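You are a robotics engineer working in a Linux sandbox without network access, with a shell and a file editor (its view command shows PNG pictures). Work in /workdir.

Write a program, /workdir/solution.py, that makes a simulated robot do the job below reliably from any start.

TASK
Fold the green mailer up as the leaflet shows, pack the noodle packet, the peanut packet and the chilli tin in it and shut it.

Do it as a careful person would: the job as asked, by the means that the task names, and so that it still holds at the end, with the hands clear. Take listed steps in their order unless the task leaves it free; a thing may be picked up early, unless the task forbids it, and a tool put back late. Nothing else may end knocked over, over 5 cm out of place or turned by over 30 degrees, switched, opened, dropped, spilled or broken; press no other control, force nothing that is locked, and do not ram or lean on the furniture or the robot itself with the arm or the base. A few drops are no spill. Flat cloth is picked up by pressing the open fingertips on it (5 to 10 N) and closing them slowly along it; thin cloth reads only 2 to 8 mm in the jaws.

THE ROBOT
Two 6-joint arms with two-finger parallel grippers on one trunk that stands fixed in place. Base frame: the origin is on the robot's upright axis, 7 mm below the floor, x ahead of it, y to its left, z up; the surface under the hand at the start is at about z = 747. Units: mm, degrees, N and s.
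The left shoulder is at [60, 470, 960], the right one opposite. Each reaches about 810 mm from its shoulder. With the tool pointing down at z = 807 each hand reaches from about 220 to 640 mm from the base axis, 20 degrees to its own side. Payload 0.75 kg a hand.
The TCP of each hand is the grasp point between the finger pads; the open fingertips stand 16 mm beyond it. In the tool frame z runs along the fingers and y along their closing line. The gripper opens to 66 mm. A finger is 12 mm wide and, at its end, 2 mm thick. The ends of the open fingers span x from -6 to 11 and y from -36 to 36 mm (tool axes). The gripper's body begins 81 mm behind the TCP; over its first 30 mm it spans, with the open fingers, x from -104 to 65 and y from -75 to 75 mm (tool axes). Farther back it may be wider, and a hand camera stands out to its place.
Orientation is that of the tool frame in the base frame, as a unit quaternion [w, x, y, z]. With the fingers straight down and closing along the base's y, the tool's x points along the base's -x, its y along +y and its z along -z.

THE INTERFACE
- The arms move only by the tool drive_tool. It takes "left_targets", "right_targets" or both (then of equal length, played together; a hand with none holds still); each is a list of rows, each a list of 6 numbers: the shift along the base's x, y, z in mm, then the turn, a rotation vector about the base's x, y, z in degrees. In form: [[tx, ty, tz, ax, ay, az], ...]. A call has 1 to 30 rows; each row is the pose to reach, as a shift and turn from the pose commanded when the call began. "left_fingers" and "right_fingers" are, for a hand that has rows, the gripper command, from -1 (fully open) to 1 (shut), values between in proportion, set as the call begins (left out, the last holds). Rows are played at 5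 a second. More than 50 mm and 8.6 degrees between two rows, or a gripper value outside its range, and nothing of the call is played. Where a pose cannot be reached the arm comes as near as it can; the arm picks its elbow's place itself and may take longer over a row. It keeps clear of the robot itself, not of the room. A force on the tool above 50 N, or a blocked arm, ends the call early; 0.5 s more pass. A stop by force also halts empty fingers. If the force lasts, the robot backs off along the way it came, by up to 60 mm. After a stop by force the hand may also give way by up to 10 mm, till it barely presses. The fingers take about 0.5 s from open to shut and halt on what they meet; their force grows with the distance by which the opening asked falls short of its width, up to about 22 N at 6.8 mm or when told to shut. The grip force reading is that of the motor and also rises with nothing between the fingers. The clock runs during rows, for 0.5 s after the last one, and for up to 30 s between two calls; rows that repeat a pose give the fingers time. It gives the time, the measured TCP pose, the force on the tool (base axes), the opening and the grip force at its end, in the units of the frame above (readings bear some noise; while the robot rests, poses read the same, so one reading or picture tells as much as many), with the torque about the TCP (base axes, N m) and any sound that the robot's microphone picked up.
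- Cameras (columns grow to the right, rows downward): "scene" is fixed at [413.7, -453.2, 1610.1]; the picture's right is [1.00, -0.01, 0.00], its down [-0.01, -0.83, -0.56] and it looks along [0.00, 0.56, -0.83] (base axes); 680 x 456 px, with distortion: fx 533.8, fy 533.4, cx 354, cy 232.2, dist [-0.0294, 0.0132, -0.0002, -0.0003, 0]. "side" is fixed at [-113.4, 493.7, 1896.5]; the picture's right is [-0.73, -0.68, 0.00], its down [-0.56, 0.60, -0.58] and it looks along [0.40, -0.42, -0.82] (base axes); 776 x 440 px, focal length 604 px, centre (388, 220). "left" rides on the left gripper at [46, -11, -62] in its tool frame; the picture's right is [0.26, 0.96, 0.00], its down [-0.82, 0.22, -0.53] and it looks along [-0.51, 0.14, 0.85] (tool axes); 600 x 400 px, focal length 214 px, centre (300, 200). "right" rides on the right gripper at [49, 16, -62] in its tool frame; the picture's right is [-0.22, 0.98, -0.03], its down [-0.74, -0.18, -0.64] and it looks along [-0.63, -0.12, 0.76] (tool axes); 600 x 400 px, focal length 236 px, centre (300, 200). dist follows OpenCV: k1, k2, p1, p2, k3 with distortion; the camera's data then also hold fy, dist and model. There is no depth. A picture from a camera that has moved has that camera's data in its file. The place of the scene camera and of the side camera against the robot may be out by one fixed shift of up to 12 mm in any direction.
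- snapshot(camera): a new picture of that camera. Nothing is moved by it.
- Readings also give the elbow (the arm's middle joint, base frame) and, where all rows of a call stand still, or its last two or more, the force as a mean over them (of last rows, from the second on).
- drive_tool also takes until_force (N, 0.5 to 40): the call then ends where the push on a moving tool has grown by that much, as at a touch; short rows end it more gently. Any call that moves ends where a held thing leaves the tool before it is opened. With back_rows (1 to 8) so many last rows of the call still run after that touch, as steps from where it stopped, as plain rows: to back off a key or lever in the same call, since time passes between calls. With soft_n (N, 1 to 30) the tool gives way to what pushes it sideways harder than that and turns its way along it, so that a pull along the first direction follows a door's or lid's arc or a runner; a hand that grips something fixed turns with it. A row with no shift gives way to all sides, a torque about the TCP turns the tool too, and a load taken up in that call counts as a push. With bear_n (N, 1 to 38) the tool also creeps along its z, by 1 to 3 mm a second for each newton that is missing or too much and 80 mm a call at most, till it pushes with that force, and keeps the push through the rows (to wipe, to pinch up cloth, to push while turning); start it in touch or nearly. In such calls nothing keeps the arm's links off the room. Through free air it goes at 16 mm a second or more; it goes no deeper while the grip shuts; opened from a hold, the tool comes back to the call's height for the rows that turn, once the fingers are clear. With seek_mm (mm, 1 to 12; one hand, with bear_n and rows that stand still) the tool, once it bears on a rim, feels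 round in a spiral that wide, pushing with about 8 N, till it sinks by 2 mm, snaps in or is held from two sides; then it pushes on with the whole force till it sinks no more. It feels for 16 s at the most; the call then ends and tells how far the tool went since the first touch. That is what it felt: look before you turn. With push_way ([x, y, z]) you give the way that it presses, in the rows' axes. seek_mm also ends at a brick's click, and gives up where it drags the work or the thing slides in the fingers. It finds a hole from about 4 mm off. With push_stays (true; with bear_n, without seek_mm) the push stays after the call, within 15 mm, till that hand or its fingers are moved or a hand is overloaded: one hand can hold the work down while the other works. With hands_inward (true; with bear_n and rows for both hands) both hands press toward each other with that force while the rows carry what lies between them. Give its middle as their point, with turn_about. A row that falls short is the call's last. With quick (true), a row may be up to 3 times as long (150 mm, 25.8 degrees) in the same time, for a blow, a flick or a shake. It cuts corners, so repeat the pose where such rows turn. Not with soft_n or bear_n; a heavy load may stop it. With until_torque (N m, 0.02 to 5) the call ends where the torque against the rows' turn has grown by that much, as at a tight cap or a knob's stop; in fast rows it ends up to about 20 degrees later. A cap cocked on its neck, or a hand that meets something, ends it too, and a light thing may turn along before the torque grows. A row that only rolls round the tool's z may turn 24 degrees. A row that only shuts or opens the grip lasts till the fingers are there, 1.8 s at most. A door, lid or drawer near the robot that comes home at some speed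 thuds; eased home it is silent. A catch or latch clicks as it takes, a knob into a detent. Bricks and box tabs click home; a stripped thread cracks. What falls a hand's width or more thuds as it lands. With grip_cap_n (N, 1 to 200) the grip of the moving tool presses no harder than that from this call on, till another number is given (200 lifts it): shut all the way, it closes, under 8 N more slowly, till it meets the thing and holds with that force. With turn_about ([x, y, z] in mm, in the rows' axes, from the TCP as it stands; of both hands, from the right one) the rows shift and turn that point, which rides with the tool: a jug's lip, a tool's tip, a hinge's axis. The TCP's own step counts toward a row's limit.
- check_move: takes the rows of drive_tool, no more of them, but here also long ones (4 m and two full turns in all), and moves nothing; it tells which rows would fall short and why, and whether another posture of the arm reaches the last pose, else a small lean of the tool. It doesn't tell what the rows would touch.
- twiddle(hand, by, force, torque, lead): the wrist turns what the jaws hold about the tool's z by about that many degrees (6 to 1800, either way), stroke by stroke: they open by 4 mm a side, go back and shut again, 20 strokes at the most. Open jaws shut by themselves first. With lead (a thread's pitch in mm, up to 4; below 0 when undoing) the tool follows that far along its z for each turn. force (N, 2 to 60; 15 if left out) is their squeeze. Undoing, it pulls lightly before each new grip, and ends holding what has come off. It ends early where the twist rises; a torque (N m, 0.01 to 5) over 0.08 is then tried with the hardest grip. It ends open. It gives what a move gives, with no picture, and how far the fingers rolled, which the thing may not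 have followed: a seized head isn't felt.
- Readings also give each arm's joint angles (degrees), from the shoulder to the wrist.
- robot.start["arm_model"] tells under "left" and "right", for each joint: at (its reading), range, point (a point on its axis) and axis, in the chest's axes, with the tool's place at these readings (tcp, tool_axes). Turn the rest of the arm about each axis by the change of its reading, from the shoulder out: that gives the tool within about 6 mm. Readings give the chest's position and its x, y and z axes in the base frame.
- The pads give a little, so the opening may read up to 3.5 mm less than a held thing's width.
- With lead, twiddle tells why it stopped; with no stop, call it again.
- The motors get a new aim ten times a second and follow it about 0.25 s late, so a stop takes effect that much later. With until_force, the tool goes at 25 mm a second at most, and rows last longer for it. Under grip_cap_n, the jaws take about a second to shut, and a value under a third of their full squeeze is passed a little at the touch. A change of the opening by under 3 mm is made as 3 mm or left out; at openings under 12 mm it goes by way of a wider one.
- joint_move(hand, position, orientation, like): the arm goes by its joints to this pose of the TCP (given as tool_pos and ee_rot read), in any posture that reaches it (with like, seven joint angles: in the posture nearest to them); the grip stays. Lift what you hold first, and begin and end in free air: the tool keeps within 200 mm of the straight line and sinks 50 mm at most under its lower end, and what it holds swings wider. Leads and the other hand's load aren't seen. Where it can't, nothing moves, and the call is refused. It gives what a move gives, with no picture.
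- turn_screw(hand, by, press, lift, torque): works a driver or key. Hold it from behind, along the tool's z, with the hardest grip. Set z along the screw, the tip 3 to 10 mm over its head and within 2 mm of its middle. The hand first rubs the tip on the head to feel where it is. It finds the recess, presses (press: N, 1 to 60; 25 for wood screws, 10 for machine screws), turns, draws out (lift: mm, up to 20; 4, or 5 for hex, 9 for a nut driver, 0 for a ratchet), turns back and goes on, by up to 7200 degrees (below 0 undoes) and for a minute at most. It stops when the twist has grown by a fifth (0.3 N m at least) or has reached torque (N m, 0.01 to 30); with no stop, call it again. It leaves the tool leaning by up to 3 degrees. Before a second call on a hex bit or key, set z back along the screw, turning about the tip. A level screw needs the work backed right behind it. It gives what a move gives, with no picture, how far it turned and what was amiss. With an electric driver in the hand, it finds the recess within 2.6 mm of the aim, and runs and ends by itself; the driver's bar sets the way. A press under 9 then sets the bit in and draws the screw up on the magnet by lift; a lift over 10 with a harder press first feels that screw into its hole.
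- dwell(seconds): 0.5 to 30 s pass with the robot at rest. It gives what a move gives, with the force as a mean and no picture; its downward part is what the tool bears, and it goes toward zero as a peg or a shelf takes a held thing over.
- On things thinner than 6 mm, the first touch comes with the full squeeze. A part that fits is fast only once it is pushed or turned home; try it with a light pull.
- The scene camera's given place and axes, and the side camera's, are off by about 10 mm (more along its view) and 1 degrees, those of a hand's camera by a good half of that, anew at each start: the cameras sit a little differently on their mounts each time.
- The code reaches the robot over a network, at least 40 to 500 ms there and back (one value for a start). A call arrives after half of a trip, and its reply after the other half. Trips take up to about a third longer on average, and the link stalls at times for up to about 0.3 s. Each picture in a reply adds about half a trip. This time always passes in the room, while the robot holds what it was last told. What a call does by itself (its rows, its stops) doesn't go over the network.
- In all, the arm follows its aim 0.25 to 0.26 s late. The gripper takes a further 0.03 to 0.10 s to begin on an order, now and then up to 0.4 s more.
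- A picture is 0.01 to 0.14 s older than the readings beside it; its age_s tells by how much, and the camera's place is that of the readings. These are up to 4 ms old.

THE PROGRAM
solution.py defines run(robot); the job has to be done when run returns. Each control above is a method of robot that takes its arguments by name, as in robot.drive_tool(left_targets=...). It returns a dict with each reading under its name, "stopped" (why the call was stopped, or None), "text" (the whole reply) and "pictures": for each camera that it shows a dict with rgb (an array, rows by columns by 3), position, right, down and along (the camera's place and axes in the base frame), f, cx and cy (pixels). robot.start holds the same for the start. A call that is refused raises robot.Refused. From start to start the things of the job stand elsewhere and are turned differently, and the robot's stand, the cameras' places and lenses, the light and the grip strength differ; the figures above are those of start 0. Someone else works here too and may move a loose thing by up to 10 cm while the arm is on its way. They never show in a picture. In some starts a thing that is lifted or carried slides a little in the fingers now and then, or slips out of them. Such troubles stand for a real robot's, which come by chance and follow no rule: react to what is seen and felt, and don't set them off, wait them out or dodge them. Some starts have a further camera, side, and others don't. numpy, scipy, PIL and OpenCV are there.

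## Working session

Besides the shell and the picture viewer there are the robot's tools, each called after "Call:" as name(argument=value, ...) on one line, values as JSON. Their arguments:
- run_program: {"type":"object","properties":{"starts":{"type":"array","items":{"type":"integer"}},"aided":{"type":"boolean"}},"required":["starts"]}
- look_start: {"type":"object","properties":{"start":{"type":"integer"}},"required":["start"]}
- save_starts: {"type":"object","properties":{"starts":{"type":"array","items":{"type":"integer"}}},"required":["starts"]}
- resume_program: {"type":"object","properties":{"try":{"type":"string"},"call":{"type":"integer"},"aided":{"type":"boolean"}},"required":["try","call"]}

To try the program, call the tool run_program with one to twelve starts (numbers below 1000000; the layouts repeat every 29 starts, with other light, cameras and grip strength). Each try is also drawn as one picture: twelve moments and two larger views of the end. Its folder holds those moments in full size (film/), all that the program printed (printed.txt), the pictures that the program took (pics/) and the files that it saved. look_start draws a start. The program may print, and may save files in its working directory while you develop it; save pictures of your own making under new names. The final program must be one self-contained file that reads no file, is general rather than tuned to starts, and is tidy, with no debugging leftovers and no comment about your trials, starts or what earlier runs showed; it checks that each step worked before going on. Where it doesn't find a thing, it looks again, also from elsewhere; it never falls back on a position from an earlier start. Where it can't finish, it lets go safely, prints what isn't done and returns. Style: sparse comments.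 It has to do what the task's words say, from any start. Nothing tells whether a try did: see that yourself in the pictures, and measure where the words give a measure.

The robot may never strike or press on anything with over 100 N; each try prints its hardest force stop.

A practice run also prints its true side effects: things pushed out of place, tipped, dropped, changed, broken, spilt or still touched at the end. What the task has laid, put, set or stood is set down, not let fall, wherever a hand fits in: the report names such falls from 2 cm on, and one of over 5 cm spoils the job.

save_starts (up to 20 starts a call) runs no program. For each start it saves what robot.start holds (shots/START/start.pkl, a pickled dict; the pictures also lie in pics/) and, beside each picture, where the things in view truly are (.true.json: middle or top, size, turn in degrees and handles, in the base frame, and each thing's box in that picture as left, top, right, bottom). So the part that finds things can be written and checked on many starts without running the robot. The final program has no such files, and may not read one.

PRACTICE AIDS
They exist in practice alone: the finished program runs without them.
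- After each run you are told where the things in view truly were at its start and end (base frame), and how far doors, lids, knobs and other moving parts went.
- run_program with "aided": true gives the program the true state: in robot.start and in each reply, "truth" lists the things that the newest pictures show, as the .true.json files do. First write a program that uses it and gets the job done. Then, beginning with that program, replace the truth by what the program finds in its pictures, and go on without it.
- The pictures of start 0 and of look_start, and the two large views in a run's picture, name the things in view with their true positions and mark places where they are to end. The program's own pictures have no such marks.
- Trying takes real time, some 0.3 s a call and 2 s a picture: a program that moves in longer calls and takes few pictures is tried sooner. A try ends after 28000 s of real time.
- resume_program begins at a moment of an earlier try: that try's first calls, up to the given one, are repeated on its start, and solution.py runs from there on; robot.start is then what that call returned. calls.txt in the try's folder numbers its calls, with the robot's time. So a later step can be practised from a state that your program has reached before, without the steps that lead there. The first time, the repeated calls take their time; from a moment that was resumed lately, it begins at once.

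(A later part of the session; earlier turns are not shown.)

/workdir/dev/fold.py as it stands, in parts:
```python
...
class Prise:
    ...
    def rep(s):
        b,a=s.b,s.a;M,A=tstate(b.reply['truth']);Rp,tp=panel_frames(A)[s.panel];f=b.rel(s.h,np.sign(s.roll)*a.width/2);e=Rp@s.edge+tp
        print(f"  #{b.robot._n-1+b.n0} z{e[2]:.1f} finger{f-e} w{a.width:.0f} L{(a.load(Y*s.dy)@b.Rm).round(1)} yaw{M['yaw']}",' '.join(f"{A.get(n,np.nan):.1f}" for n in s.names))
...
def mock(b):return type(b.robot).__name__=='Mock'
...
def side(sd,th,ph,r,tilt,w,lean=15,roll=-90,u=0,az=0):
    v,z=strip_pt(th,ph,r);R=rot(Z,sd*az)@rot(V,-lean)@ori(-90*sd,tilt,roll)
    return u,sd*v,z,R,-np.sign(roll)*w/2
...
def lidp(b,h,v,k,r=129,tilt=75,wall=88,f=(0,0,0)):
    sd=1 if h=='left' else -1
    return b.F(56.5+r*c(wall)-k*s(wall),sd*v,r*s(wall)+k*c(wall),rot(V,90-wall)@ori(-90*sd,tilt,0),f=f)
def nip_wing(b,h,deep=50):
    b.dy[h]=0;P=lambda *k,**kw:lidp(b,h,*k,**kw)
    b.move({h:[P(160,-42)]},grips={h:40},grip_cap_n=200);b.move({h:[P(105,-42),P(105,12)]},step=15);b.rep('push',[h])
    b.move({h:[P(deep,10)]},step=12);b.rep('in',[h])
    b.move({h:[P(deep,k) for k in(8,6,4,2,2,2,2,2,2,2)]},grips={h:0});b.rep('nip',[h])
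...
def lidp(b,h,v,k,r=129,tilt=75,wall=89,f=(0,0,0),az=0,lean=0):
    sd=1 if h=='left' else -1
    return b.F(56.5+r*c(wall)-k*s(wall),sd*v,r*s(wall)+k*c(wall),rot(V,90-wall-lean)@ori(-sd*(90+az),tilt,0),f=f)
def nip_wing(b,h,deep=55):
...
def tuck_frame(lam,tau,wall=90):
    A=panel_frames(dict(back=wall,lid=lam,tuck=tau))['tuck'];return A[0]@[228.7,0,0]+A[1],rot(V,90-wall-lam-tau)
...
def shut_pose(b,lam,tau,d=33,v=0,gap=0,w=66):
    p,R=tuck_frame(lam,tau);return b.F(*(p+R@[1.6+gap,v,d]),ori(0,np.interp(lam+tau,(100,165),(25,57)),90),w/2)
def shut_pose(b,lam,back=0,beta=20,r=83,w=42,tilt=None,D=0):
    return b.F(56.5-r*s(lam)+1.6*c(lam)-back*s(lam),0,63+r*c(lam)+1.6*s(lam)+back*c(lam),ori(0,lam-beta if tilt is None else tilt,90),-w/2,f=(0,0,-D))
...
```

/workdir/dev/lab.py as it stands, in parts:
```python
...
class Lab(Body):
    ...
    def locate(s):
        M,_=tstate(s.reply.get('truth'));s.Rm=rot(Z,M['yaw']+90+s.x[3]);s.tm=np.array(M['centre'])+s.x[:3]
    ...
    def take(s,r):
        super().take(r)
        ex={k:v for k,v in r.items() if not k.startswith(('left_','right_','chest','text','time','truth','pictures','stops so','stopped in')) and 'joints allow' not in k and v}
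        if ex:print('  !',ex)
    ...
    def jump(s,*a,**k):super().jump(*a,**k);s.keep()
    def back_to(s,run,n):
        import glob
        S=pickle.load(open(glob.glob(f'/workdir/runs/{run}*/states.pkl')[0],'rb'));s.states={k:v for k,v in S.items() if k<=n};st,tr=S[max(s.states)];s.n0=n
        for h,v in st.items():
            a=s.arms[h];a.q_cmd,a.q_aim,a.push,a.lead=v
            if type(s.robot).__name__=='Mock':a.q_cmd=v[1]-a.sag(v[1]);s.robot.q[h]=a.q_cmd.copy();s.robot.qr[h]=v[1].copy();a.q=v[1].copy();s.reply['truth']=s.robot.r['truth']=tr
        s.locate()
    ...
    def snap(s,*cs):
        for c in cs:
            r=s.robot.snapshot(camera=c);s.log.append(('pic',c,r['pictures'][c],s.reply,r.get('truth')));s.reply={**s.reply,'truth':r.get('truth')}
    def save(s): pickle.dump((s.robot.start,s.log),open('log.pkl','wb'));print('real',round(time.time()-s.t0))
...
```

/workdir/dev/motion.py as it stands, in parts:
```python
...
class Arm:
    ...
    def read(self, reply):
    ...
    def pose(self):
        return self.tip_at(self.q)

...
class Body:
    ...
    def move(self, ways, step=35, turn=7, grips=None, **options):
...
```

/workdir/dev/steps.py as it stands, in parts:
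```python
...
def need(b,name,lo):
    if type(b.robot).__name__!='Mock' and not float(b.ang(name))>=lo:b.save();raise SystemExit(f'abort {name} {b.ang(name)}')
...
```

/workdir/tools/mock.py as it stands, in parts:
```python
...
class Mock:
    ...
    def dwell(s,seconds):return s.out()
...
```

View /workdir/view/a.png

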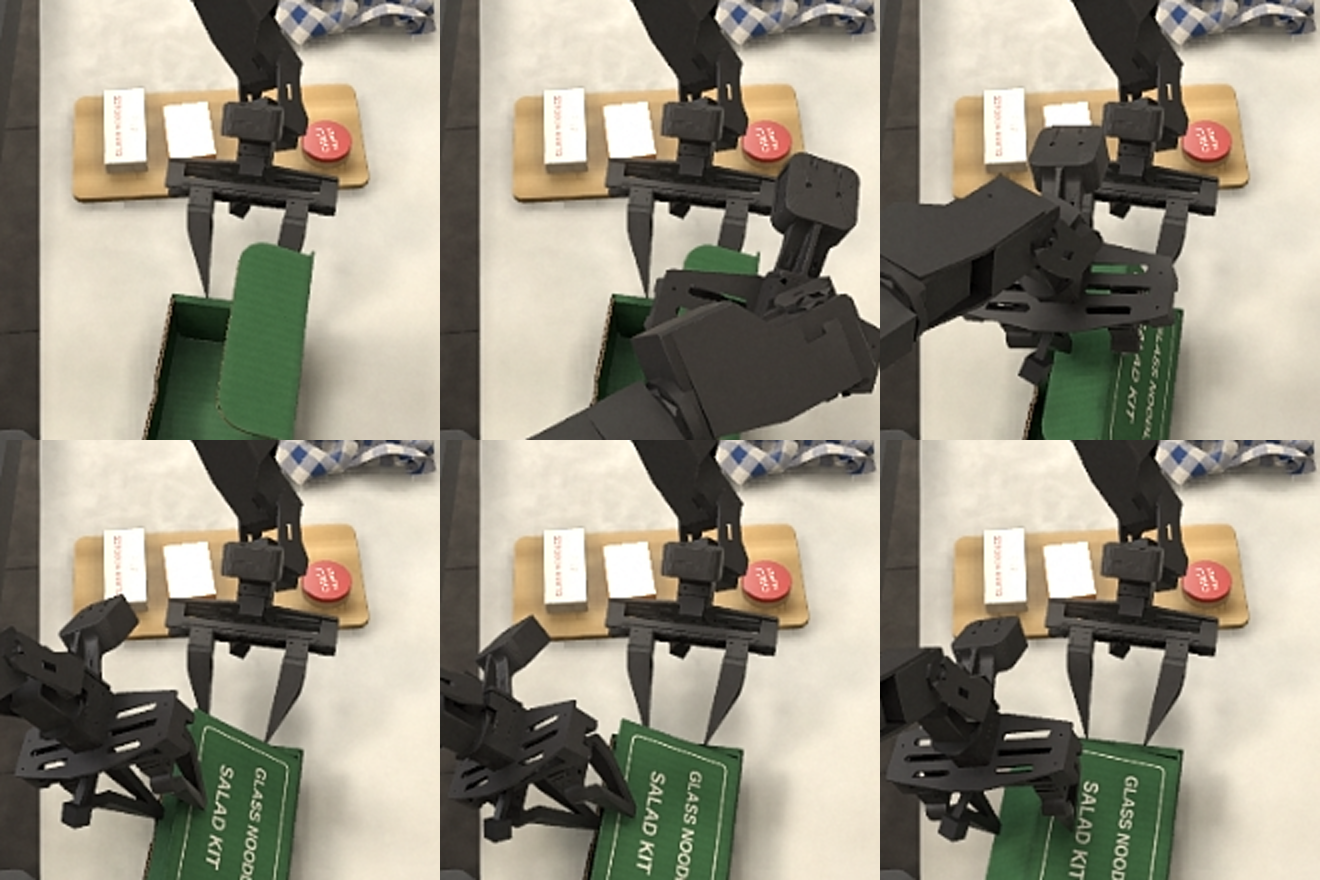

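```bash
cd /workdir && cat tools/st.py; python3 tools/st.py 086 223 229 right lid tuck back front
```

```text
import pickle,sys,glob
sys.path.insert(0,'/workdir/dev')
from lab import *
S=pickle.load(open(glob.glob(f'/workdir/runs/{sys.argv[1]}*/states.pkl')[0],'rb'))
for k in sorted(S):
    if int(sys.argv[2])<=k<=int(sys.argv[3]):
        M,A=tstate(S[k][1]);print(k,M['centre'],M['yaw'],M['tilt'],*[A.get(n) for n in sys.argv[5:]],S[k][0][sys.argv[4]][1].round())
223 [397.0, -81.0, 749.0] -99.0 0 52.6 107.1 91.2 89.7 [ 65.  30.  93. -39.  55.   9.]
225 [397.0, -81.0, 749.0] -98.0 0 63.9 107.0 91.2 89.7 [ 69.  34.  96. -54.  56.  26.]
227 [397.0, -81.0, 749.0] -98.0 0 62.9 105.2 91.1 89.6 [ 63.  30.  92. -30.  54.   2.]
228 [397.0, -81.0, 749.0] -98.0 0 83.0 68.0 None 89.9 [ 62.  32.  92. -21.  52.  -3.]
229 [397.0, -81.0, 749.0] -98.0 0 86.2 52.1 None 91.2 [ 62.  33.  92. -21.  51.  -3.]
```

```bash
cd /workdir && cat > solution.py <<'E'
import sys; sys.path.insert(0,'/workdir/dev')
from fold import *
def run(robot):
    b=Lab(robot);F=b.F;h='right';g='left';R=[h];G=[g];b.back_to('086',227);b.show=('wing','lid','tuck','back','front','top','inner','outer');a=b.arms[h];o=b.arms[g];b.snap('scene');b.locate()
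    P=lambda *k,**kw:shut_pose(b,*k,**kw);b.dy[h]=-21
    b.move({h:[P(75,tilt=22),P(85,tilt=15,D=2)]},step=8);b.rep('85',R)
    for D in(4,10):b.move({h:[P(90,tilt=15,D=D)]*3});b.rep('90',R)
    b.move({h:[P(80,tilt=15)]*8});b.snap('scene');b.rep('off',R)
    for D in(20,):b.move({h:[P(90,tilt=5,r=100)]+[P(90,tilt=5,r=100,D=D)]*6});b.rep('90',R)
    b.move({h:[P(70,tilt=15),F(-30,-120,160,ori(90,0,0))]});up(b,g,[(0,20,30),(0,100,80)]);b.snap('scene','side');b.rep('off',R)
    b.take(robot.dwell(seconds=15));b.snap('scene');b.rep('later',[])
    b.save()
E
./mk
```

```text
ok 13
```

Call:
resume_program(try="086_start0", call=227, aided=true)

```text
start 0: the program ran to its end; ended at 443 s after 13 calls; force stops 0; side effects: none; picture: runs/087_start0/film.png
truly, at the start (base frame, mm): green mailer middle [368.0, -96.0, 749.0], turned -99.0 degrees; noodle packet middle [299.0, 245.0, 764.0], turned 94.0 degrees; green mailer inside top [372.0, -96.0, 750.0], turned -99.0 degrees; peanut packet middle [365.0, 238.0, 764.0], turned 97.0 degrees; chilli tin middle [504.0, 223.0, 764.0], turned 102.0 degrees; small goods board middle [394.0, 239.0, 751.0], turned -87.0 degrees; green mailer front wall middle [282.0, -81.0, 749.0], turned to 0.0 degrees (shut 90.0, open 0.0); green mailer left front ear middle [302.0, 32.0, 749.0], turned to -0.0 degrees (shut 90.0, open 0.0); green mailer left inner wall middle [400.0, 96.0, 749.0], turned to 0.0 degrees (shut 90.0, open 0.0); green mailer left outer wall middle [389.0, 28.0, 749.0], turned to -0.0 degrees (shut 90.0, open 0.0); green mailer left wall top middle [394.0, 62.0, 749.0], turned to 0.0 degrees (shut 90.0, open 0.0); green mailer right front ear middle [264.0, -195.0, 749.0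], turned to -0.0 degrees (shut 90.0, open 0.0); green mailer right outer wall middle [348.0, -219.0, 749.0], turned to -0.0 degrees (shut 90.0, open 0.0); green mailer back wall middle [455.0, -110.0, 749.0], turned to -0.0 degrees (shut 90.0, open 0.0); green mailer left back ear middle [472.0, 3.0, 749.0], turned to 0.0 degrees (shut 90.0, open 0.0); green mailer right wall top middle [342.0, -253.0, 749.0], turned to 0.0 degrees (shut 90.0, open 0.0)
truly, at the end (base frame, mm): green mailer middle [396.0, -82.0, 749.0], turned -98.0 degrees; noodle packet middle [299.0, 245.0, 764.0], turned 94.0 degrees; peanut packet middle [365.0, 238.0, 764.0], turned 97.0 degrees; chilli tin middle [504.0, 223.0, 764.0], turned 102.0 degrees; green mailer right wall top middle [383.0, -171.0, 812.0], turned to 87.5 degrees (shut 90.0, open 0.0); green mailer right lid wing middle [382.0, -161.0, 798.0], turned to 94.5 degrees (shut 90.0, open 0.0); green mailer right outer wall middle [383.0, -175.0, 781.0], turned to 89.6 degrees (shut 90.0, open 0.0); green mailer right inner wall middle [384.0, -168.0, 781.0], turned to 91.8 degrees (shut 90.0, open 0.0); green mailer left wall top middle [410.0, 7.0, 812.0], turned to 79.3 degrees (shut 90.0, open 0.0); green mailer lid middle [398.0, -82.0, 821.0], turned to 79.8 degrees (shut 90.0, open 0.0); green mailer left lid wing middle [405.0, -3.0, 798.0], turned to 94.9 degrees (shut 90.0, open 0.0); green mailer left outer wall middle [410.0, 10.0, 781.0], turned to 89.7 degrees (shut 90.0, open 0.0); green mailer tuck flap middle [344.0, -74.0, 802.0], turned to 98.1 degrees (shut 90.0, open 0.0); green mailer left inner wall middle [409.0, 3.0, 782.0], turned to 99.9 degrees (shut 90.0, open 0.0); green mailer front wall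 middle [340.0, -74.0, 780.0], turned to 89.2 degrees (shut 90.0, open 0.0); small goods board middle [394.0, 239.0, 751.0], turned -87.0 degrees
truly, parts that move: green mailer front wall turns from 90 (shut) to 0 (open) degrees: 0 at the start, 0 to 89.7 on the way, 89.2 at the end; green mailer left front ear turns from 90 (shut) to 0 (open) degrees: -0 at the start, -0 to -0 on the way, -0 at the end; green mailer left inner wall turns from 90 (shut) to 0 (open) degrees: 0 at the start, 0 to 99.9 on the way, 99.9 at the end; green mailer left outer wall turns from 90 (shut) to 0 (open) degrees: -0 at the start, -0 to 90.4 on the way, 89.7 at the end; green mailer left wall top turns from 90 (shut) to 0 (open) degrees: 0 at the start, 0 to 79.3 on the way, 79.3 at the end; green mailer right front ear turns from 90 (shut) to 0 (open) degrees: -0 at the start, -0 to -0 on the way, -0 at the end; green mailer right outer wall turns from 90 (shut) to 0 (open) degrees: -0 at the start, -0 to 89.6 on the way, 89.6 at the end; green mailer back wall turns from 90 (shut) to 0 (open) degrees: -0 at the start, -0 to 91.2 on the way, 90.9 at the end
85       #229 r[-26.4   0.3  72. ] e[0.7 0.3 0.1] F[-4 -7  3] L[-1 -1 -3] w41 M[397 -81 749] -98/0 back=91 front=90 innerL=100 innerR=92 lid=84 outerL=90 topL=79 topR=88 tuck=95 wingL=95 wingR=94
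90       #230 r[-27.3  -0.5  61.9] e[ 0.3 -0.5 -2.7] F[1 4 8] L[-2 -3 -3] w41 M[397 -81 749] -98/0 back=91 front=89 innerL=100 innerR=92 lid=91 outerL=90 topL=79 topR=88 tuck=88 wingL=95 wingR=94
90       #231 r[-27.7  -0.5  61.8] e[-0.1 -0.5 -2.8] F[ 1  3 14] L[-2 -3 -9] w42 M[397 -81 749] -98/0 back=91 front=89 innerL=100 innerR=92 lid=91 outerL=90 topL=79 topR=88 tuck=88 wingL=95 wingR=94
off      #233 r[-26.9  -0.4  78.1] e[-0.9 -0.4 -1. ] F[-1  0 -5] L[ 0 -1  2] w41 M[396 -82 749] -98/0 back=91 front=89 innerL=100 innerR=92 lid=80 outerL=90 topL=79 topR=88 tuck=98 wingL=95 wingR=94
90       #234 r[-40.4  -2.6  60.8] e[ 3.1 -2.6 -3.8] F[ 2  3 28] L[ -3  -3 -17] w42 M[396 -82 749] -98/0 front=89 innerL=100 innerR=92 lid=91 outerL=90 outerR=90 topL=79 topR=88 tuck=88 wingL=95 wingR=94
off      #238 r[ -10.3 -120.5  160. ] e[-1.3 -0.5 -0. ] F[ 4  7 -1] L[0 0 1] w41 back=91 front=89 innerL=100 innerR=92 lid=80 outerL=90 outerR=90 topL=79 topR=88 tuck=98 wingL=95 wingR=94
later    #240 back=91 front=89 innerL=100 innerR=92 lid=80 outerL=90 outerR=90 topL=79 topR=88 tuck=98 wingL=95 wingR=94
real 52
```

```bash
cd /workdir && ls runs/087_start0/pics runs/087_start0/film; python3 - <<'E'
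import cv2,numpy as np,glob
f=sorted(glob.glob('runs/087_start0/pics/*scene.png'))[-1];g=sorted(glob.glob('runs/087_start0/pics/*side.png'))[-1]
a=cv2.resize(cv2.imread(f)[200:400,240:440],None,fx=3,fy=3,interpolation=cv2.INTER_CUBIC)
b=cv2.resize(cv2.imread(g)[130:330,290:490],None,fx=3,fy=3,interpolation=cv2.INTER_CUBIC)
cv2.imwrite('view/a.png',np.hstack([a,b]))
E
```

```text
runs/087_start0/film:
00_402s.png
01_402s.png
02_416s.png
03_416s.png
04_422s.png
05_422s.png
06_428s.png
07_428s.png
08_443s.png
09_443s.png
10_443s.png
11_443s.png

runs/087_start0/pics:
287_scene.json
287_scene.png
292_scene.json
292_scene.png
296_scene.json
296_scene.png
297_side.json
297_side.png
299_scene.json
299_scene.png
```

View /workdir/view/a.png

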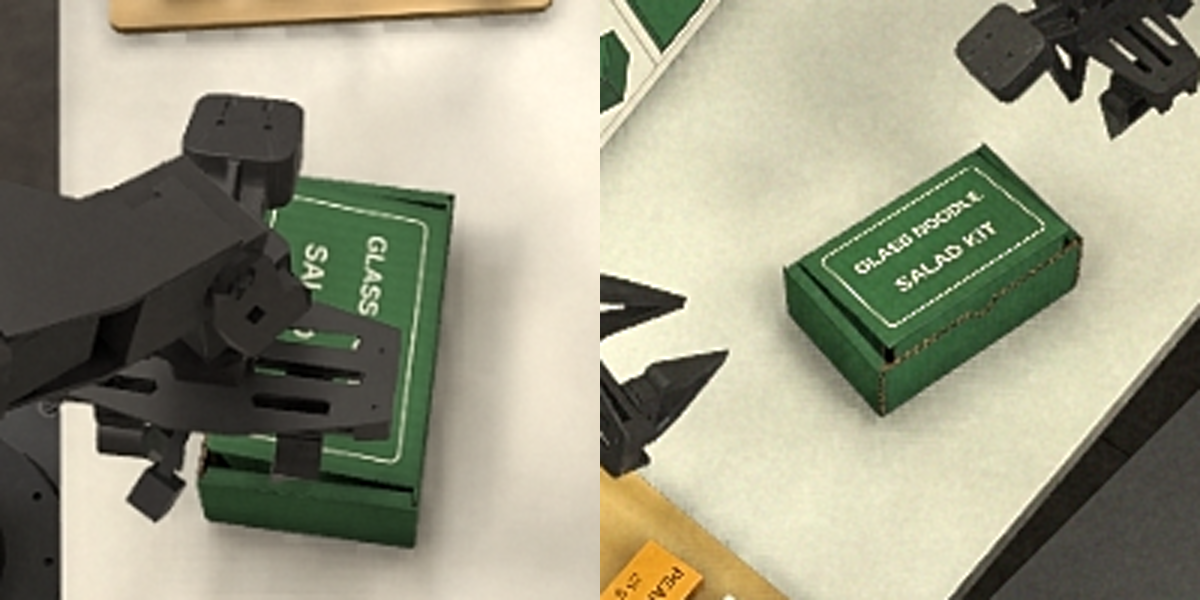

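```bash
cd /workdir && for r in 081 082 083 084; do echo "--- $r"; tail -n +4 runs/${r}_start0/solution.py; done; cut -c1-200 runs/082_start0/printed.txt | head -20
```

```text
--- 081
    b=Lab(robot);F=b.F;h='right';g='left';R=[h];G=[g];b.back_to('080',168);b.show=('wing','lid','tuck','back','front');a=b.arms[h];o=b.arms[g];b.snap('scene');b.locate()
    leave_wall(b,g);drag(b,h,400,-80,-10,4);p,Rg=a.pose();b.move({h:[(p,Rg,np.r_[-10*Z,0,0,0])]*2});b.snap('side');b.locate();b.rep('turned',R)
    b.jump(g,lidp(b,g,190,20),np.array([40,20,110,-60,-30,60]));nip_wing(b,g,45);b.move({g:[lidp(b,g,45,2,f=(0,0,-8))]*2});b.snap('side');b.rep('held',G);b.locate()
    leave_wall(b,h);up(b,h,[(30,-80,80)]);b.jump(h,lidp(b,h,260,60,200),np.array([0,20,110,-80,-60,30]));b.jump(h,lidp(b,h,190,20));b.snap('scene');b.locate()
    nip_wing(b,h,55);b.snap('scene');b.rep('nip',[]);unnip(b,h,55);b.snap('scene');b.rep('end',[]);b.save()
--- 082
    b=Lab(robot);F=b.F;h='right';g='left';R=[h];G=[g];b.back_to('081',173);b.show=('wing','lid','tuck','back','front');a=b.arms[h];o=b.arms[g];b.snap('side');b.locate()
    press(b,h,20);b.locate()
    b.move({g:[F(-30,260,170,rot(V,-26)@ori(-90,0,90))]})
    b.jump(g,lidp(b,g,260,60,190),np.array([40,20,110,-60,-30,60]));b.snap('scene');nip_wing(b,g);need(b,'wingL',70)
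    b.move({g:[lidp(b,g,260,60,190)]});H=rot(V,-44)@ori(-90,0,90);b.jump(g,F(-30,240,170,H),np.array([60,20,110,-60,60,100]));b.locate()
    b.move({g:[F(-35,100,100,H),F(-35,90,85,H),F(2,90,45,H)]},grips={g:30});b.move({g:[F(2,90,45,H)]*4},grips={g:0});press(b,g,16);b.rep('held',G)
    leave_wall(b,h);up(b,h,[(30,-80,80)]);b.jump(h,lidp(b,h,260,60,200),np.array([0,20,110,-80,-60,30]));b.snap('scene');b.locate()
    nip_wing(b,h);need(b,'wingR',70);b.snap('scene');b.rep('end',[]);b.save()
--- 083
    b=Lab(robot);F=b.F;h='right';g='left';R=[h];G=[g];b.back_to('082',193);b.show=('wing','lid','tuck','back','front');a=b.arms[h];o=b.arms[g];b.snap('scene');b.locate()
    b.jump(h,F(0,-280,220,ori(90,10,-90)))
    fold_tuck(b,h);need(b,'tuck',50);b.jump(h,lidp(b,h,200,0,150),np.array([0,20,110,90,70,-140]));b.locate()
    nip_wing(b,h);need(b,'wingR',70);b.snap('scene');b.rep('end',[]);b.save()
--- 084
    b=Lab(robot);F=b.F;h='right';g='left';R=[h];G=[g];b.back_to('083',211);b.show=('wing','lid','tuck','back','front');a=b.arms[h];o=b.arms[g];b.snap('scene');b.locate()
    p,Rg=o.pose();b.move({g:[(p,Rg)]*2},grips={g:34});up(b,g,[(-38,0,42),(-40,110,60)])
    b.move({g:[F(0,220,110,ori(-90,20,45)),F(0,150,90,ori(-90,70,0)),F(0,89,85,ori(-90,70,0))]},grips={g:50});b.locate()
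    b.move({g:[F(0,89,71,ori(-90,70,0),f=(0,0,-D)) for D in(0,4,9,14,14)]});b.rep('held',G)
    b.move({h:[F(30,-170,190,ori(90,50,0)),F(30,-80,235,ori(90,0,0)),shut_pose(b,0,70,gap=25)]},grips={h:66});b.dy[h]=33;b.locate()
    for S in([(0,70),(5,85),(12,95),(20,100)],[(30,104),(40,107),(50,109)],[(56,110),(60,110)],[(63,109),(67,107)]):
        b.move({h:[shut_pose(b,*k) for k in S]},step=12);b.snap('scene');b.rep(str(S[-1]),R)
    p,Rr=a.pose();q=(p-33*Rr[:,1]-b.tm)@b.Rm;print(q);b.dy[h]=-33
    def L(lam,tilt,D=0,r=75):return F(56.5-r*s(lam)+1.6*c(lam),0,63+r*c(lam)+1.6*s(lam),ori(0,tilt,90),-33,f=(0,0,-D))
    b.save()
40       #180 l[ 31.9 124.6 121.4] e[ 7.1  7.9 -1.2] F[14 -3  0] L[-1 -2  0] w0 M[395 -75 749] -96/0 back=90 front=89 wingL=22 wingR=4
125      #181 l[ 29.8  71.  124. ] e[7.7 8.4 1.3] F[-10   9   3] L[ 0 -3 -1] w0 M[397 -75 751] -97/1 wingL=124 wingR=4
rest     #182 l[ 48.1 130.2 129.9] e[-0.6  0.2  0.7] F[-9  3  4] L[ 1 -1 -2] w0 M[397 -75 749] -97/0 back=90 front=89 wingL=64 wingR=4
in       #183 l[ 50.9  58.6 131.3] e[2.2 3.6 2.1] F[-10   7   4] L[ 3 -4 -3] w40 M[398 -76 749] -98/0 back=90 front=89 lid=-2 wingL=138 wingR=4
nip      #184 l[ 56.4  56.2 131.4] e[-0.3  1.2  2.3] F[-12   7   4] L[ 4 -4 -3] w6 M[399 -76 749] -98/0 back=89 front=89 wingL=172 wingR=4
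out      #185 M[399 -76 749] -98/0 back=89 front=89 wingL=95 wingR=4
held     #190 l[ 2.9 90.1 46.9] e[-0.1  0.1  0.1] F[-2  4 25] L[ -1   1 -17] w9 M[399 -75 749] -98/0 wingL=95 wingR=4
40       #197 r[  30.2 -121.4  124.4] e[ 5.5 -4.8  1.8] F[ 7 -2 -6] L[-2  1  2] w0 M[396 -75 750] -99/1 back=91 front=89 wingL=95 wingR=22
125      #198 r[ 24.5 -65.5 122.9] e[ 2.4 -2.9  0.3] F[-5 -6  3] L[-1  0  1] w0 M[396 -75 750] -99/1 lid=1 wingL=95 wingR=130
rest     #199 r[  48.3 -130.2  129.4] e[-0.4 -0.2  0.2] F[-5 -1  3] L[ 0  0 -1] w0 M[396 -75 749] -99/0 back=91 front=90 wingL=95 wingR=68
in       #200 r[ 48.6 -55.9 129.6] e[-0.1 -0.9  0.4] F[-6 -4  4] L[-1  0 -1] w40 M[397 -75 750] -99/1 front=90 lid=-2 wingL=95 wingR=138
nip      #201 r[ 54.4 -54.9 129.6] e[-2.3  0.1  0.6] F[-6 -3  4] L[ 3  3 -4] w6 M[397 -75 749] -99/0 front=90 wingL=95 wingR=172
out      #202 M[397 -75 749] -99/0 back=89 front=90 wingL=95 wingR=95
end      #203 M[397 -75 749] -99/0 back=89 front=90 wingL=95 wingR=95
real 152
```

```bash
cd /workdir && cat >> dev/fold.py <<'E'
def press_top(b,g):
    sd=1 if g=='left' else -1;F=b.F;R=ori(-90*sd,70,0)
    b.move({g:[F(0,sd*150,95,R),F(0,sd*92,85,R)]},grips={g:50});b.locate()
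    b.move({g:[F(0,sd*89,71,R,f=(0,0,-D)) for D in(0,4,9,14,14)]});b.rep('held',[g])
def tuck_push(b,tau,w=44,d=41,gap=0):
    p,R=tuck_frame(0,tau)
    return b.F(*(p+R@[1.6+gap+np.interp(tau,(0,70,100),(3,2,0)),0,d]),rot(V,18)@ori(90,25,0),w/2)
E
cat > solution.py <<'E'
import sys; sys.path.insert(0,'/workdir/dev')
from fold import *
def run(robot):
    b=Lab(robot);F=b.F;h='right';g='left';R=[h];G=[g];b.back_to('082',203);b.show=('wing','lid','tuck','back','front');a=b.arms[h];o=b.arms[g];b.snap('scene');b.locate()
    press_top(b,h)
    p,Rg=o.pose();b.move({g:[(p,Rg)]*2},grips={g:34});up(b,g,[(-38,0,42),(-40,110,60)])
    L=lambda *k,**kw:lidp(b,g,*k,**kw)
    b.move({g:[F(0,220,110,ori(-90,20,45)),L(150,10)]},grips={g:40});b.move({g:[L(55,10)]},step=12);b.move({g:[L(55,k) for k in(8,6,4,2,2,2)]},grips={g:0});b.rep('nip',G)
    b.move({h:[F(0,-95,85,ori(90,70,0)),F(20,-150,130,ori(90,60,0)),F(100,-120,220,rot(V,18)@ori(90,25,0)),tuck_push(b,0,gap=15)]},grips={h:44});b.dy[h]=22;b.snap('scene');b.locate()
    for S in([0,10,20,30,40,50],[60,70,80,90],[100,110,110]):
        b.move({h:[tuck_push(b,k) for k in S]});b.rep(str(S[-1]),R)
    b.snap('scene')
    b.move({g:[L(55,6),L(55,12),L(130,12)]},grips={g:44});b.rep('out',R);press_top(b,g)
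    P=lambda *k,**kw:shut_pose(b,*k,beta=18,r=81.5,w=44,**kw);b.dy[h]=-22
    for S in([0,10,20,30],[40,50,55],[60,66]):
        b.move({h:[P(k) for k in S]},step=10);b.rep(str(S[-1]),R)
    b.move({h:[P(68,tilt=35),P(75,tilt=22),P(85,tilt=15,D=2)]},step=8);b.rep('85',R)
    b.move({h:[P(90,tilt=15,D=8)]*5});b.rep('90',R)
    b.move({h:[P(70,tilt=15),F(-30,-120,160,ori(90,0,0))]});up(b,g,[(0,20,30),(0,100,80)]);b.snap('scene','side');b.rep('off',R)
    b.take(robot.dwell(seconds=30));b.snap('side');b.rep('later',[])
    b.save()
E
./mk
```

```text
Traceback (most recent call last):
  File "/workdir/tools/mock.py", line 47, in <module>
    with contextlib.redirect_stdout(io.StringIO()): runpy.run_path('/workdir/solution.py')['run'](m)
                                                    ~~~~~~~~~~~~~~~~~~~~~~~~~~~~~~~~~~~~~~~~~~~~~^^^
  File "/workdir/dev/motion.py", line 86, in joints_along
    raise Stuck(f"the {self.side} hand does not reach {np.round(p)}")
motion.Stuck: the right hand does not reach [400. -79. 883.]
```

```bash
cd /workdir && python3 - <<'E'
s=open('solution.py').read()
s=s.replace("F(20,-150,130,ori(90,60,0)),F(100,-120,220,rot(V,18)@ori(90,25,0)),tuck_push(b,0,gap=15)]},grips={h:44})","F(20,-230,150,ori(90,70,0))]});b.jump(h,F(60,-330,260,ori(90,70,0)));b.jump(h,F(100,-330,260,rot(V,18)@ori(90,25,0)),np.array([20,20,100,20,80,-40]));b.move({h:[F(100,-120,220,rot(V,18)@ori(90,25,0)),tuck_push(b,0,gap=15)]},grips={h:44})")
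open('solution.py','w').write(s)
E
./mk
```

```text
ok 31
```

Call:
resume_program(try="082_start0", call=203, aided=true)

```text
start 0: the program crashed; ended at 409 s after 19 calls; force stops 1, the hardest at 50 N; side effects: none; picture: runs/088_start0/film.png
truly, at the start (base frame, mm): green mailer middle [368.0, -96.0, 749.0], turned -99.0 degrees; noodle packet middle [299.0, 245.0, 764.0], turned 94.0 degrees; green mailer inside top [372.0, -96.0, 750.0], turned -99.0 degrees; peanut packet middle [365.0, 238.0, 764.0], turned 97.0 degrees; chilli tin middle [504.0, 223.0, 764.0], turned 102.0 degrees; small goods board middle [394.0, 239.0, 751.0], turned -87.0 degrees; green mailer front wall middle [282.0, -81.0, 749.0], turned to 0.0 degrees (shut 90.0, open 0.0); green mailer left front ear middle [302.0, 32.0, 749.0], turned to -0.0 degrees (shut 90.0, open 0.0); green mailer left inner wall middle [400.0, 96.0, 749.0], turned to 0.0 degrees (shut 90.0, open 0.0); green mailer left outer wall middle [389.0, 28.0, 749.0], turned to -0.0 degrees (shut 90.0, open 0.0); green mailer left wall top middle [394.0, 62.0, 749.0], turned to 0.0 degrees (shut 90.0, open 0.0); green mailer right front ear middle [264.0, -195.0, 749.0], turned to -0.0 degrees (shut 90.0, open 0.0); green mailer right outer wall middle [348.0, -219.0, 749.0], turned to -0.0 degrees (shut 90.0, open 0.0); green mailer back wall middle [455.0, -110.0, 749.0], turned to -0.0 degrees (shut 90.0, open 0.0); green mailer left back ear middle [472.0, 3.0, 749.0], turned to 0.0 degrees (shut 90.0, open 0.0); green mailer right wall top middle [342.0, -253.0, 749.0], turned to 0.0 degrees (shut 90.0, open 0.0)
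truly, at the end (base frame, mm): green mailer middle [354.0, -93.0, 749.0], turned -138.0 degrees; noodle packet middle [299.0, 245.0, 764.0], turned 94.0 degrees; green mailer inside top [356.0, -96.0, 750.0], turned -138.0 degrees; peanut packet middle [365.0, 238.0, 764.0], turned 97.0 degrees; chilli tin middle [504.0, 223.0, 764.0], turned 102.0 degrees; green mailer left lid wing middle [434.0, -64.0, 866.0], turned to 96.6 degrees (shut 90.0, open 0.0); green mailer tuck flap middle [389.0, -132.0, 949.0], turned to 1.2 degrees (shut 90.0, open 0.0); green mailer left wall top middle [421.0, -33.0, 813.0], turned to 78.6 degrees (shut 90.0, open 0.0); green mailer lid middle [391.0, -134.0, 867.0], turned to 1.5 degrees (shut 90.0, open 0.0); green mailer left inner wall middle [418.0, -35.0, 782.0], turned to 100.6 degrees (shut 90.0, open 0.0); green mailer left outer wall middle [423.0, -30.0, 781.0], turned to 89.7 degrees (shut 90.0, open 0.0); green mailer left front ear middle [400.0, -10.0, 779.0], turned to 89.5 degrees (shut 90.0, open 0.0); green mailer front wall middle [316.0, -51.0, 780.0], turned to 90.4 degrees (shut 90.0, open 0.0); green mailer back wall middle [392.0, -135.0, 780.0], turned to 90.0 degrees (shut 90.0, open 0.0); green mailer right lid wing middle [312.0, -174.0, 866.0], turned to 81.6 degrees (shut 90.0, open 0.0); green mailer right wall top middle [287.0, -153.0, 812.0], turned to 94.1 degrees (shut 90.0, open 0.0)
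truly, parts that move: green mailer front wall turns from 90 (shut) to 0 (open) degrees: 0 at the start, 0 to 90.4 on the way, 90.4 at the end; green mailer left front ear turns from 90 (shut) to 0 (open) degrees: -0 at the start, -0 to 90 on the way, 89.5 at the end; green mailer left inner wall turns from 90 (shut) to 0 (open) degrees: 0 at the start, 0 to 100.6 on the way, 100.6 at the end; green mailer left outer wall turns from 90 (shut) to 0 (open) degrees: -0 at the start, -0 to 90.4 on the way, 89.7 at the end; green mailer left wall top turns from 90 (shut) to 0 (open) degrees: 0 at the start, 0 to 80.3 on the way, 78.6 at the end; green mailer right front ear turns from 90 (shut) to 0 (open) degrees: -0 at the start, -0 to -0 on the way, -0 at the end; green mailer right outer wall turns from 90 (shut) to 0 (open) degrees: -0 at the start, -0 to 90.4 on the way, 89.6 at the end; green mailer back wall turns from 90 (shut) to 0 (open) degrees: -0 at the start, -0 to 91.2 on the way, 90 at the end
held     #206 r[ -2.9 -89.3  69.7] e[-2.8 -0.3 -1.3] F[-4 -2 20] L[  1   1 -22] w50 M[397 -75 749] -99/0 wingL=95 wingR=95
  ! {'stopped': 'stopped in row 2 (left hand): the force on the tool passed its limit at 50 N (the readings are from after the stop); the commanded pose is now the measured one'}
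nip      #211 l[ 59.9  50.3 144.5] e[ 3.3 -4.8 15.4] F[-11   5   3] L[ 12 -11  -9] w2 M[ 401 -110  749] -94/0 back=90 front=90 wingL=172 wingR=101
50       #217 r[ 30.3  -1.6 202. ] e[ 2.8 -1.6  0.4] F[12  6  1] L[-3 -2  1] w44 M[374 -97 758] -114/6 back=90 front=90 tuck=3 wingL=172 wingR=82
90       #218 r[ 17.8  -0.8 176. ] e[ 2.4 -0.8  1.6] F[3 0 4] L[-2 -2  0] w44 M[371 -71 750] -121/1 back=90 front=90 tuck=2 wingL=172 wingR=82
110      #219 r[ 18.8  -0.5 159.1] e[ 1.5 -0.5 -0.6] F[1 1 3] L[-1 -1  1] w44 M[372 -72 750] -121/1 back=90 front=90 tuck=3 wingL=172 wingR=82
out      #221 r[ 18.8  -0.4 158.7] e[ 1.5 -0.4 -1. ] F[0 0 3] L[-1 -1  1] w44 M[354 -93 749] -138/0 back=90 lid=2 tuck=1 wingL=97 wingR=82
Traceback (most recent call last):
  File "solution.py", line 13, in run
    b.move({g:[L(55,6),L(55,12),L(130,12)]},grips={g:44});b.rep('out',R);press_top(b,g)
                                                                         ~~~~~~~~~^^^^^
  File "/workdir/dev/fold.py", line 259, in press_top
    b.move({g:[F(0,sd*89,71,R,f=(0,0,-D)) for D in(0,4,9,14,14)]});b.rep('held',[g])
    ~~~~~~^^^^^^^^^^^^^^^^^^^^^^^^^^^^^^^^^^^^^^^^^^^^^^^^^^^^^^^^
  File "/workdir/dev/motion.py", line 168, in move
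    paths[s] = self.arms[s].joints_along(poses)
               ~~~~~~~~~~~~~~~~~~~~~~~~~^^^^^^^
  File "/workdir/dev/motion.py", line 86, in joints_along
    raise Stuck(f"the {self.side} hand does not reach {np.round(p)}")
motion.Stuck: the left hand does not reach [418. -39. 831.]
```

```bash
cd /workdir && cat >> dev/fold.py <<'E'
def fold_tuck(b,h,top=116):
    b.dy[h]=0
    def P(tau,v=-52,d=40):p,R=tuck_frame(min(4,tau/10)-1,tau);return b.F(*(p+R@[0,v,d]),R@ori(90,72,-180))
    b.jump(h,P(0,-190,60),np.array([0,20,110,90,70,30]));b.move({h:[P(0,-120,45),P(0)]},grips={h:40},grip_cap_n=200);b.move({h:[P(0)]*3},grips={h:0});b.rep('pinch',[h])
    b.move({h:[P(t) for t in list(range(0,top,7))+[top]*4]});b.rep('bent',[h])
    b.move({h:[P(t) for t in range(top-7,60,-7)]});b.move({h:[P(62),P(62),P(62,-150,60)]},grips={h:30});b.snap('scene');b.rep('rest',[h])
def lead(b,lam,tau,d=40,gap=0,w=56,D=0,front=None):
    p,R=tuck_frame(lam,tau);f=p+R@[1.6+gap,0,d] if front is None else np.array(front,float)
    n=np.array([c(lam),0,s(lam)]);beta=np.degrees(np.arccos(np.clip((1.6-(f-[56.5,0,63])@n)/w,-1,1)))
    return b.F(*f,rot(V,-max(0,lam-beta))@ori(90,np.interp(lam,(0,45),(25,5)),0),w/2,f=(0,0,-D))
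E
cat > solution.py <<'E'
import sys; sys.path.insert(0,'/workdir/dev')
from fold import *
def run(robot):
    b=Lab(robot);F=b.F;h='right';g='left';R=[h];G=[g];b.back_to('082',193);b.show=('wing','lid','tuck');a=b.arms[h];o=b.arms[g];b.snap('scene');b.locate()
    b.jump(h,F(0,-280,220,ori(90,10,-90)))
    fold_tuck(b,h);need(b,'tuck',50);r0=float(b.ang('tuck')) if not mock(b) else 61;b.jump(h,lidp(b,h,200,0,150),np.array([0,20,110,90,70,-140]));b.locate()
    nip_wing(b,h);need(b,'wingR',70)
    p,Rg=o.pose();b.move({g:[(p,Rg)]*2},grips={g:34});up(b,g,[(-38,0,42),(-40,110,60)])
    b.move({g:[F(0,220,110,ori(-90,20,45)),F(0,150,90,ori(-90,70,0)),F(0,89,85,ori(-90,70,0))]},grips={g:50});b.locate()
    b.move({g:[F(0,89,71,ori(-90,70,0),f=(0,0,-D)) for D in(0,4,9,14,14)]});b.rep('held',G)
    b.move({h:[F(30,-170,190,ori(90,50,0)),F(40,-80,235,ori(90,25,0)),lead(b,0,r0,gap=15)]},grips={h:56});b.dy[h]=28;b.locate()
    for S in([(0,r0),(14,r0+8),(28,r0+13)],[(40,r0+18),(46,r0+24)],[(46,r0+32),(48,100)],[(52,108),(58,111)],[(66,110)]):
        b.move({h:[lead(b,*k) for k in S]},step=10);b.rep(str(np.round(S[-1])),R)
    b.move({h:[lead(b,72,0,front=(-54,0,69)),lead(b,80,0,front=(-68,0,68))]},step=6);b.dy[h]=-28;b.rep('80',R)
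    b.move({h:[lead(b,90,0,front=(-70,0,58),D=k) for k in(0,4,8,8,8)]},step=6);b.rep('90',R)
    b.move({h:[lead(b,70,0,front=(-70,0,85)),F(-30,-120,160,ori(90,0,0))]},step=15);up(b,g,[(0,20,30),(0,100,80)]);b.snap('side');b.rep('off',R)
    b.take(robot.dwell(seconds=30));b.snap('side');b.rep('later',[])
    b.save()
E
./mk
```

```text
ok 34
```

Call:
resume_program(try="082_start0", call=193, aided=true)

```text
start 0: the program ran to its end; ended at 450 s after 34 calls; force stops 1, the hardest at 50 N; side effects: none; picture: runs/089_start0/film.png
truly, at the start (base frame, mm): green mailer middle [368.0, -96.0, 749.0], turned -99.0 degrees; noodle packet middle [299.0, 245.0, 764.0], turned 94.0 degrees; green mailer inside top [372.0, -96.0, 750.0], turned -99.0 degrees; peanut packet middle [365.0, 238.0, 764.0], turned 97.0 degrees; chilli tin middle [504.0, 223.0, 764.0], turned 102.0 degrees; small goods board middle [394.0, 239.0, 751.0], turned -87.0 degrees; green mailer front wall middle [282.0, -81.0, 749.0], turned to 0.0 degrees (shut 90.0, open 0.0); green mailer left front ear middle [302.0, 32.0, 749.0], turned to -0.0 degrees (shut 90.0, open 0.0); green mailer left inner wall middle [400.0, 96.0, 749.0], turned to 0.0 degrees (shut 90.0, open 0.0); green mailer left outer wall middle [389.0, 28.0, 749.0], turned to -0.0 degrees (shut 90.0, open 0.0); green mailer left wall top middle [394.0, 62.0, 749.0], turned to 0.0 degrees (shut 90.0, open 0.0); green mailer right front ear middle [264.0, -195.0, 749.0], turned to -0.0 degrees (shut 90.0, open 0.0); green mailer right outer wall middle [348.0, -219.0, 749.0], turned to -0.0 degrees (shut 90.0, open 0.0); green mailer back wall middle [455.0, -110.0, 749.0], turned to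 -0.0 degrees (shut 90.0, open 0.0); green mailer left back ear middle [472.0, 3.0, 749.0], turned to 0.0 degrees (shut 90.0, open 0.0); green mailer right wall top middle [342.0, -253.0, 749.0], turned to 0.0 degrees (shut 90.0, open 0.0)
truly, at the end (base frame, mm): green mailer middle [396.0, -130.0, 749.0], turned -87.0 degrees; noodle packet middle [299.0, 245.0, 764.0], turned 94.0 degrees; peanut packet middle [365.0, 238.0, 764.0], turned 97.0 degrees; chilli tin middle [504.0, 223.0, 764.0], turned 102.0 degrees; green mailer tuck flap middle [340.0, -133.0, 878.0], turned to 51.5 degrees (shut 90.0, open 0.0); green mailer right lid wing middle [398.0, -210.0, 830.0], turned to 95.0 degrees (shut 90.0, open 0.0); green mailer lid middle [409.0, -130.0, 848.0], turned to 48.5 degrees (shut 90.0, open 0.0); green mailer right wall top middle [400.0, -220.0, 812.0], turned to 87.5 degrees (shut 90.0, open 0.0); green mailer right inner wall middle [400.0, -217.0, 781.0], turned to 91.8 degrees (shut 90.0, open 0.0); green mailer right outer wall middle [400.0, -224.0, 781.0], turned to 89.6 degrees (shut 90.0, open 0.0); green mailer front wall middle [340.0, -133.0, 780.0], turned to 90.7 degrees (shut 90.0, open 0.0); green mailer right back ear middle [431.0, -219.0, 779.0], turned to 89.5 degrees (shut 90.0, open 0.0); green mailer left lid wing middle [390.0, -50.0, 830.0], turned to 94.8 degrees (shut 90.0, open 0.0); green mailer back wall middle [451.0, -128.0, 780.0], turned to 91.0 degrees (shut 90.0, open 0.0); green mailer left wall top middle [391.0, -40.0, 812.0], turned to 79.3 degrees (shut 90.0, open 0.0); small goods board middle [394.0, 239.0, 751.0], turned -87.0 degrees
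truly, parts that move: green mailer front wall turns from 90 (shut) to 0 (open) degrees: 0 at the start, 0 to 91.2 on the way, 90.7 at the end; green mailer left front ear turns from 90 (shut) to 0 (open) degrees: -0 at the start, -0 to 89.9 on the way, 89.5 at the end; green mailer left inner wall turns from 90 (shut) to 0 (open) degrees: 0 at the start, 0 to 100.2 on the way, 100 at the end; green mailer left outer wall turns from 90 (shut) to 0 (open) degrees: -0 at the start, -0 to 90.3 on the way, 89.7 at the end; green mailer left wall top turns from 90 (shut) to 0 (open) degrees: 0 at the start, 0 to 80.3 on the way, 79.3 at the end; green mailer right front ear turns from 90 (shut) to 0 (open) degrees: -0 at the start, -0 to -0 on the way, -0 at the end; green mailer right outer wall turns from 90 (shut) to 0 (open) degrees: -0 at the start, -0 to 89.6 on the way, 89.6 at the end; green mailer back wall turns from 90 (shut) to 0 (open) degrees: -0 at the start, -0 to 91.2 on the way, 91 at the end
-51.4 211.8] e[-0.3  0.7 -0.3] F[0 2 0] L[ 1  0 -1] w2 M[398 -75 749] -98/0 wingL=95 wingR=4
bent     #199 r[ 13.5 -50.8 153.5] e[-2.2  1.3  0.7] F[-4 -2  5] L[-1 -2 -2] w2 M[399 -75 749] -98/0 lid=5 tuck=114 wingL=95 wingR=4
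rest     #202 r[  -2.2 -150.   199. ] e[1.4 0.  1.5] F[ 4  2 -5] L[0 0 0] w30 M[398 -75 749] -98/0 lid=1 tuck=59 wingL=95 wingR=4
40       #205 r[  31.1 -121.3  123.8] e[ 6.5 -4.7  1.1] F[ 7 -1 -5] L[0 3 0] w0 M[397 -76 750] -99/1 wingL=95 wingR=23
125      #206 r[ 24.5 -64.5 122.3] e[ 2.4 -1.9 -0.4] F[-4 -6  3] L[-1  0  1] w0 M[397 -75 750] -99/1 lid=1 tuck=59 wingL=95 wingR=130
rest     #207 r[  48.3 -130.3  129.6] e[-0.3 -0.3  0.3] F[-6 -1  2] L[1 1 0] w0 M[397 -75 749] -99/0 wingL=95 wingR=67
in       #208 r[ 48.8 -55.2 129.3] e[ 0.2 -0.2  0.1] F[-6 -4  3] L[-1 -2  2] w40 M[397 -75 750] -99/1 lid=-1 tuck=59 wingL=95 wingR=138
nip      #209 r[ 54.9 -54.7 130.1] e[-1.8  0.3  1. ] F[-7 -3  3] L[ 3  3 -4] w6 M[397 -75 749] -99/0 tuck=59 wingL=95 wingR=172
out      #210 M[397 -75 749] -99/0 wingL=95 wingR=95
  ! {'stopped': 'stopped in row 2 (left hand): the force on the tool passed its limit at 50 N (the readings are from after the stop); the commanded pose is now the measured one'}
held     #214 l[-11.2  91.2  52.9] e[-11.    2.2 -18.1] F[ 2 -1  2] L[ 13 -13 -14] w50 M[396 -86 749] -99/0 wingL=95 wingR=95
[28. 72.] #216 r[-33.4   2.4 151.3] e[ 1.1  2.4 -2.8] F[ 1 -1  4] L[ 0  0 -1] w56 M[381 -91 749] -98/0 lid=21 tuck=94 wingL=95 wingR=95
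[46. 83.] #217 r[-53.9   4.9 115. ] e[0.3 4.9 0.1] F[0 1 7] L[-1 -3  0] w57 M[391 -90 749] -98/0 lid=42 tuck=94 wingL=95 wingR=95
[ 48 100] #218 r[-46.7   3.9 102.4] e[ 0.5  3.9 -0.6] F[1 0 6] L[-1 -2  0] w57 M[406 -93 749] -98/0 lid=52 tuck=86 wingL=95 wingR=95
[ 58 111] #219 r[-45.3   3.5  80.6] e[ 0.1  3.5 -1.3] F[4 8 0] L[ 1  0 -1] w56 M[416 -95 749] -99/0 lid=67 tuck=76 wingL=95 wingR=95
[ 66 110] #220 r[-47.7   3.   64.6] e[ 0.  3. -3.] F[ 4  9 -1] L[-1 -3  7] w56 M[416 -96 749] -99/0 lid=74 tuck=74 wingL=95 wingR=95
80       #221 r[-11.4   2.   74.4] e[ 1.3  2.  -2.4] F[-5 -7  2] L[0 1 1] w56 M[403 -94 749] -98/0 lid=82 tuck=59 wingL=95 wingR=95
90       #222 r[-10.7   4.7  67.8] e[3.8 4.7 3.2] F[-3 -3 21] L[  1   1 -12] w56 M[404 -92 749] -98/0 lid=87 tuck=37 wingL=95 wingR=95
off      #225 r[  -2.2 -118.9  154.4] e[-0.1  1.1 -5.6] F[ 5  8 -2] L[0 0 3] w56 M[ 396 -130  749] -87/0 lid=48 tuck=52 wingL=95 wingR=95
later    #227 M[ 396 -130  749] -87/0 lid=48 tuck=52 wingL=95 wingR=95
real 164
```

```bash
cd /workdir && tail -19 runs/089_start0/calls.txt | head -8 | cut -c1-220; python3 tools/st.py 089 209 215 left lid; python3 tools/st.py 084 210 216 left lid;  python3 tools/st.py 088 206 211 left lid; ls runs/089_start0/film
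```

```text
209 390.8 s drive_tool
210 392.5 s drive_tool
211 393.3 s drive_tool
212 395.1 s drive_tool
213 399.9 s drive_tool
214 401.5 s drive_tool
215 404.3 s drive_tool
216 406.9 s drive_tool
209 [397.0, -75.0, 749.0] -99.0 0 -0.2 [ 66.  44.  84. -66.  42.  97.]
210 [397.0, -75.0, 749.0] -99.0 0 -0.7 [ 66.  44.  84. -66.  42.  97.]
211 [398.0, -78.0, 749.0] -99.0 0 None [ 66.  45.  84. -66.  41.  98.]
212 [398.0, -77.0, 749.0] -99.0 0 -0.6 [ 62.  21. 114. -75.  36. 105.]
213 [398.0, -77.0, 749.0] -99.0 0 -0.6 [  36.   46.   90.   88.   59. -135.]
214 [396.0, -86.0, 749.0] -99.0 0 None [  36.   49.   88.   88.   59. -135.]
215 [396.0, -86.0, 749.0] -99.0 0 -0.6 [  36.   49.   88.   88.   59. -135.]
210 [397.0, -75.0, 749.0] -99.0 0 -0.4 [ 66.  44.  84. -66.  42.  97.]
211 [397.0, -75.0, 749.0] -99.0 0 -1.0 [ 66.  44.  84. -66.  42.  97.]
213 [397.0, -80.0, 749.0] -99.0 0 None [ 66.  44.  84. -66.  42.  98.]
214 [397.0, -80.0, 749.0] -99.0 0 -1.0 [ 61.  21. 114. -74.  36. 104.]
215 [397.0, -80.0, 749.0] -99.0 0 -1.0 [  36.   46.   89.   87.   59. -134.]
216 [397.0, -81.0, 749.0] -99.0 0 None [  36.   49.   88.   88.   59. -135.]
206 [397.0, -75.0, 749.0] -99.0 0 None [ 66.  44.  84. -66.  42.  97.]
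207 [397.0, -79.0, 749.0] -99.0 0 None [ 66.  45.  84. -66.  42.  98.]
208 [394.0, -79.0, 749.0] -97.0 0 -0.8 [ 61.  22. 114. -74.  36. 105.]
209 [394.0, -80.0, 749.0] -97.0 0 -0.8 [  26.   46.   82.   82.   70. -127.]
210 [391.0, -100.0, 749.0] -98.0 0 -0.5 [  37.   52.   71.   85.   62. -121.]
211 [401.0, -110.0, 749.0] -94.0 0 -0.2 [  36.   53.   68.   84.   62. -119.]
00_356s.png
01_358s.png
02_358s.png
03_375s.png
04_375s.png
05_395s.png
06_395s.png
07_418s.png
08_418s.png
09_450s.png
10_450s.png
11_450s.png
```

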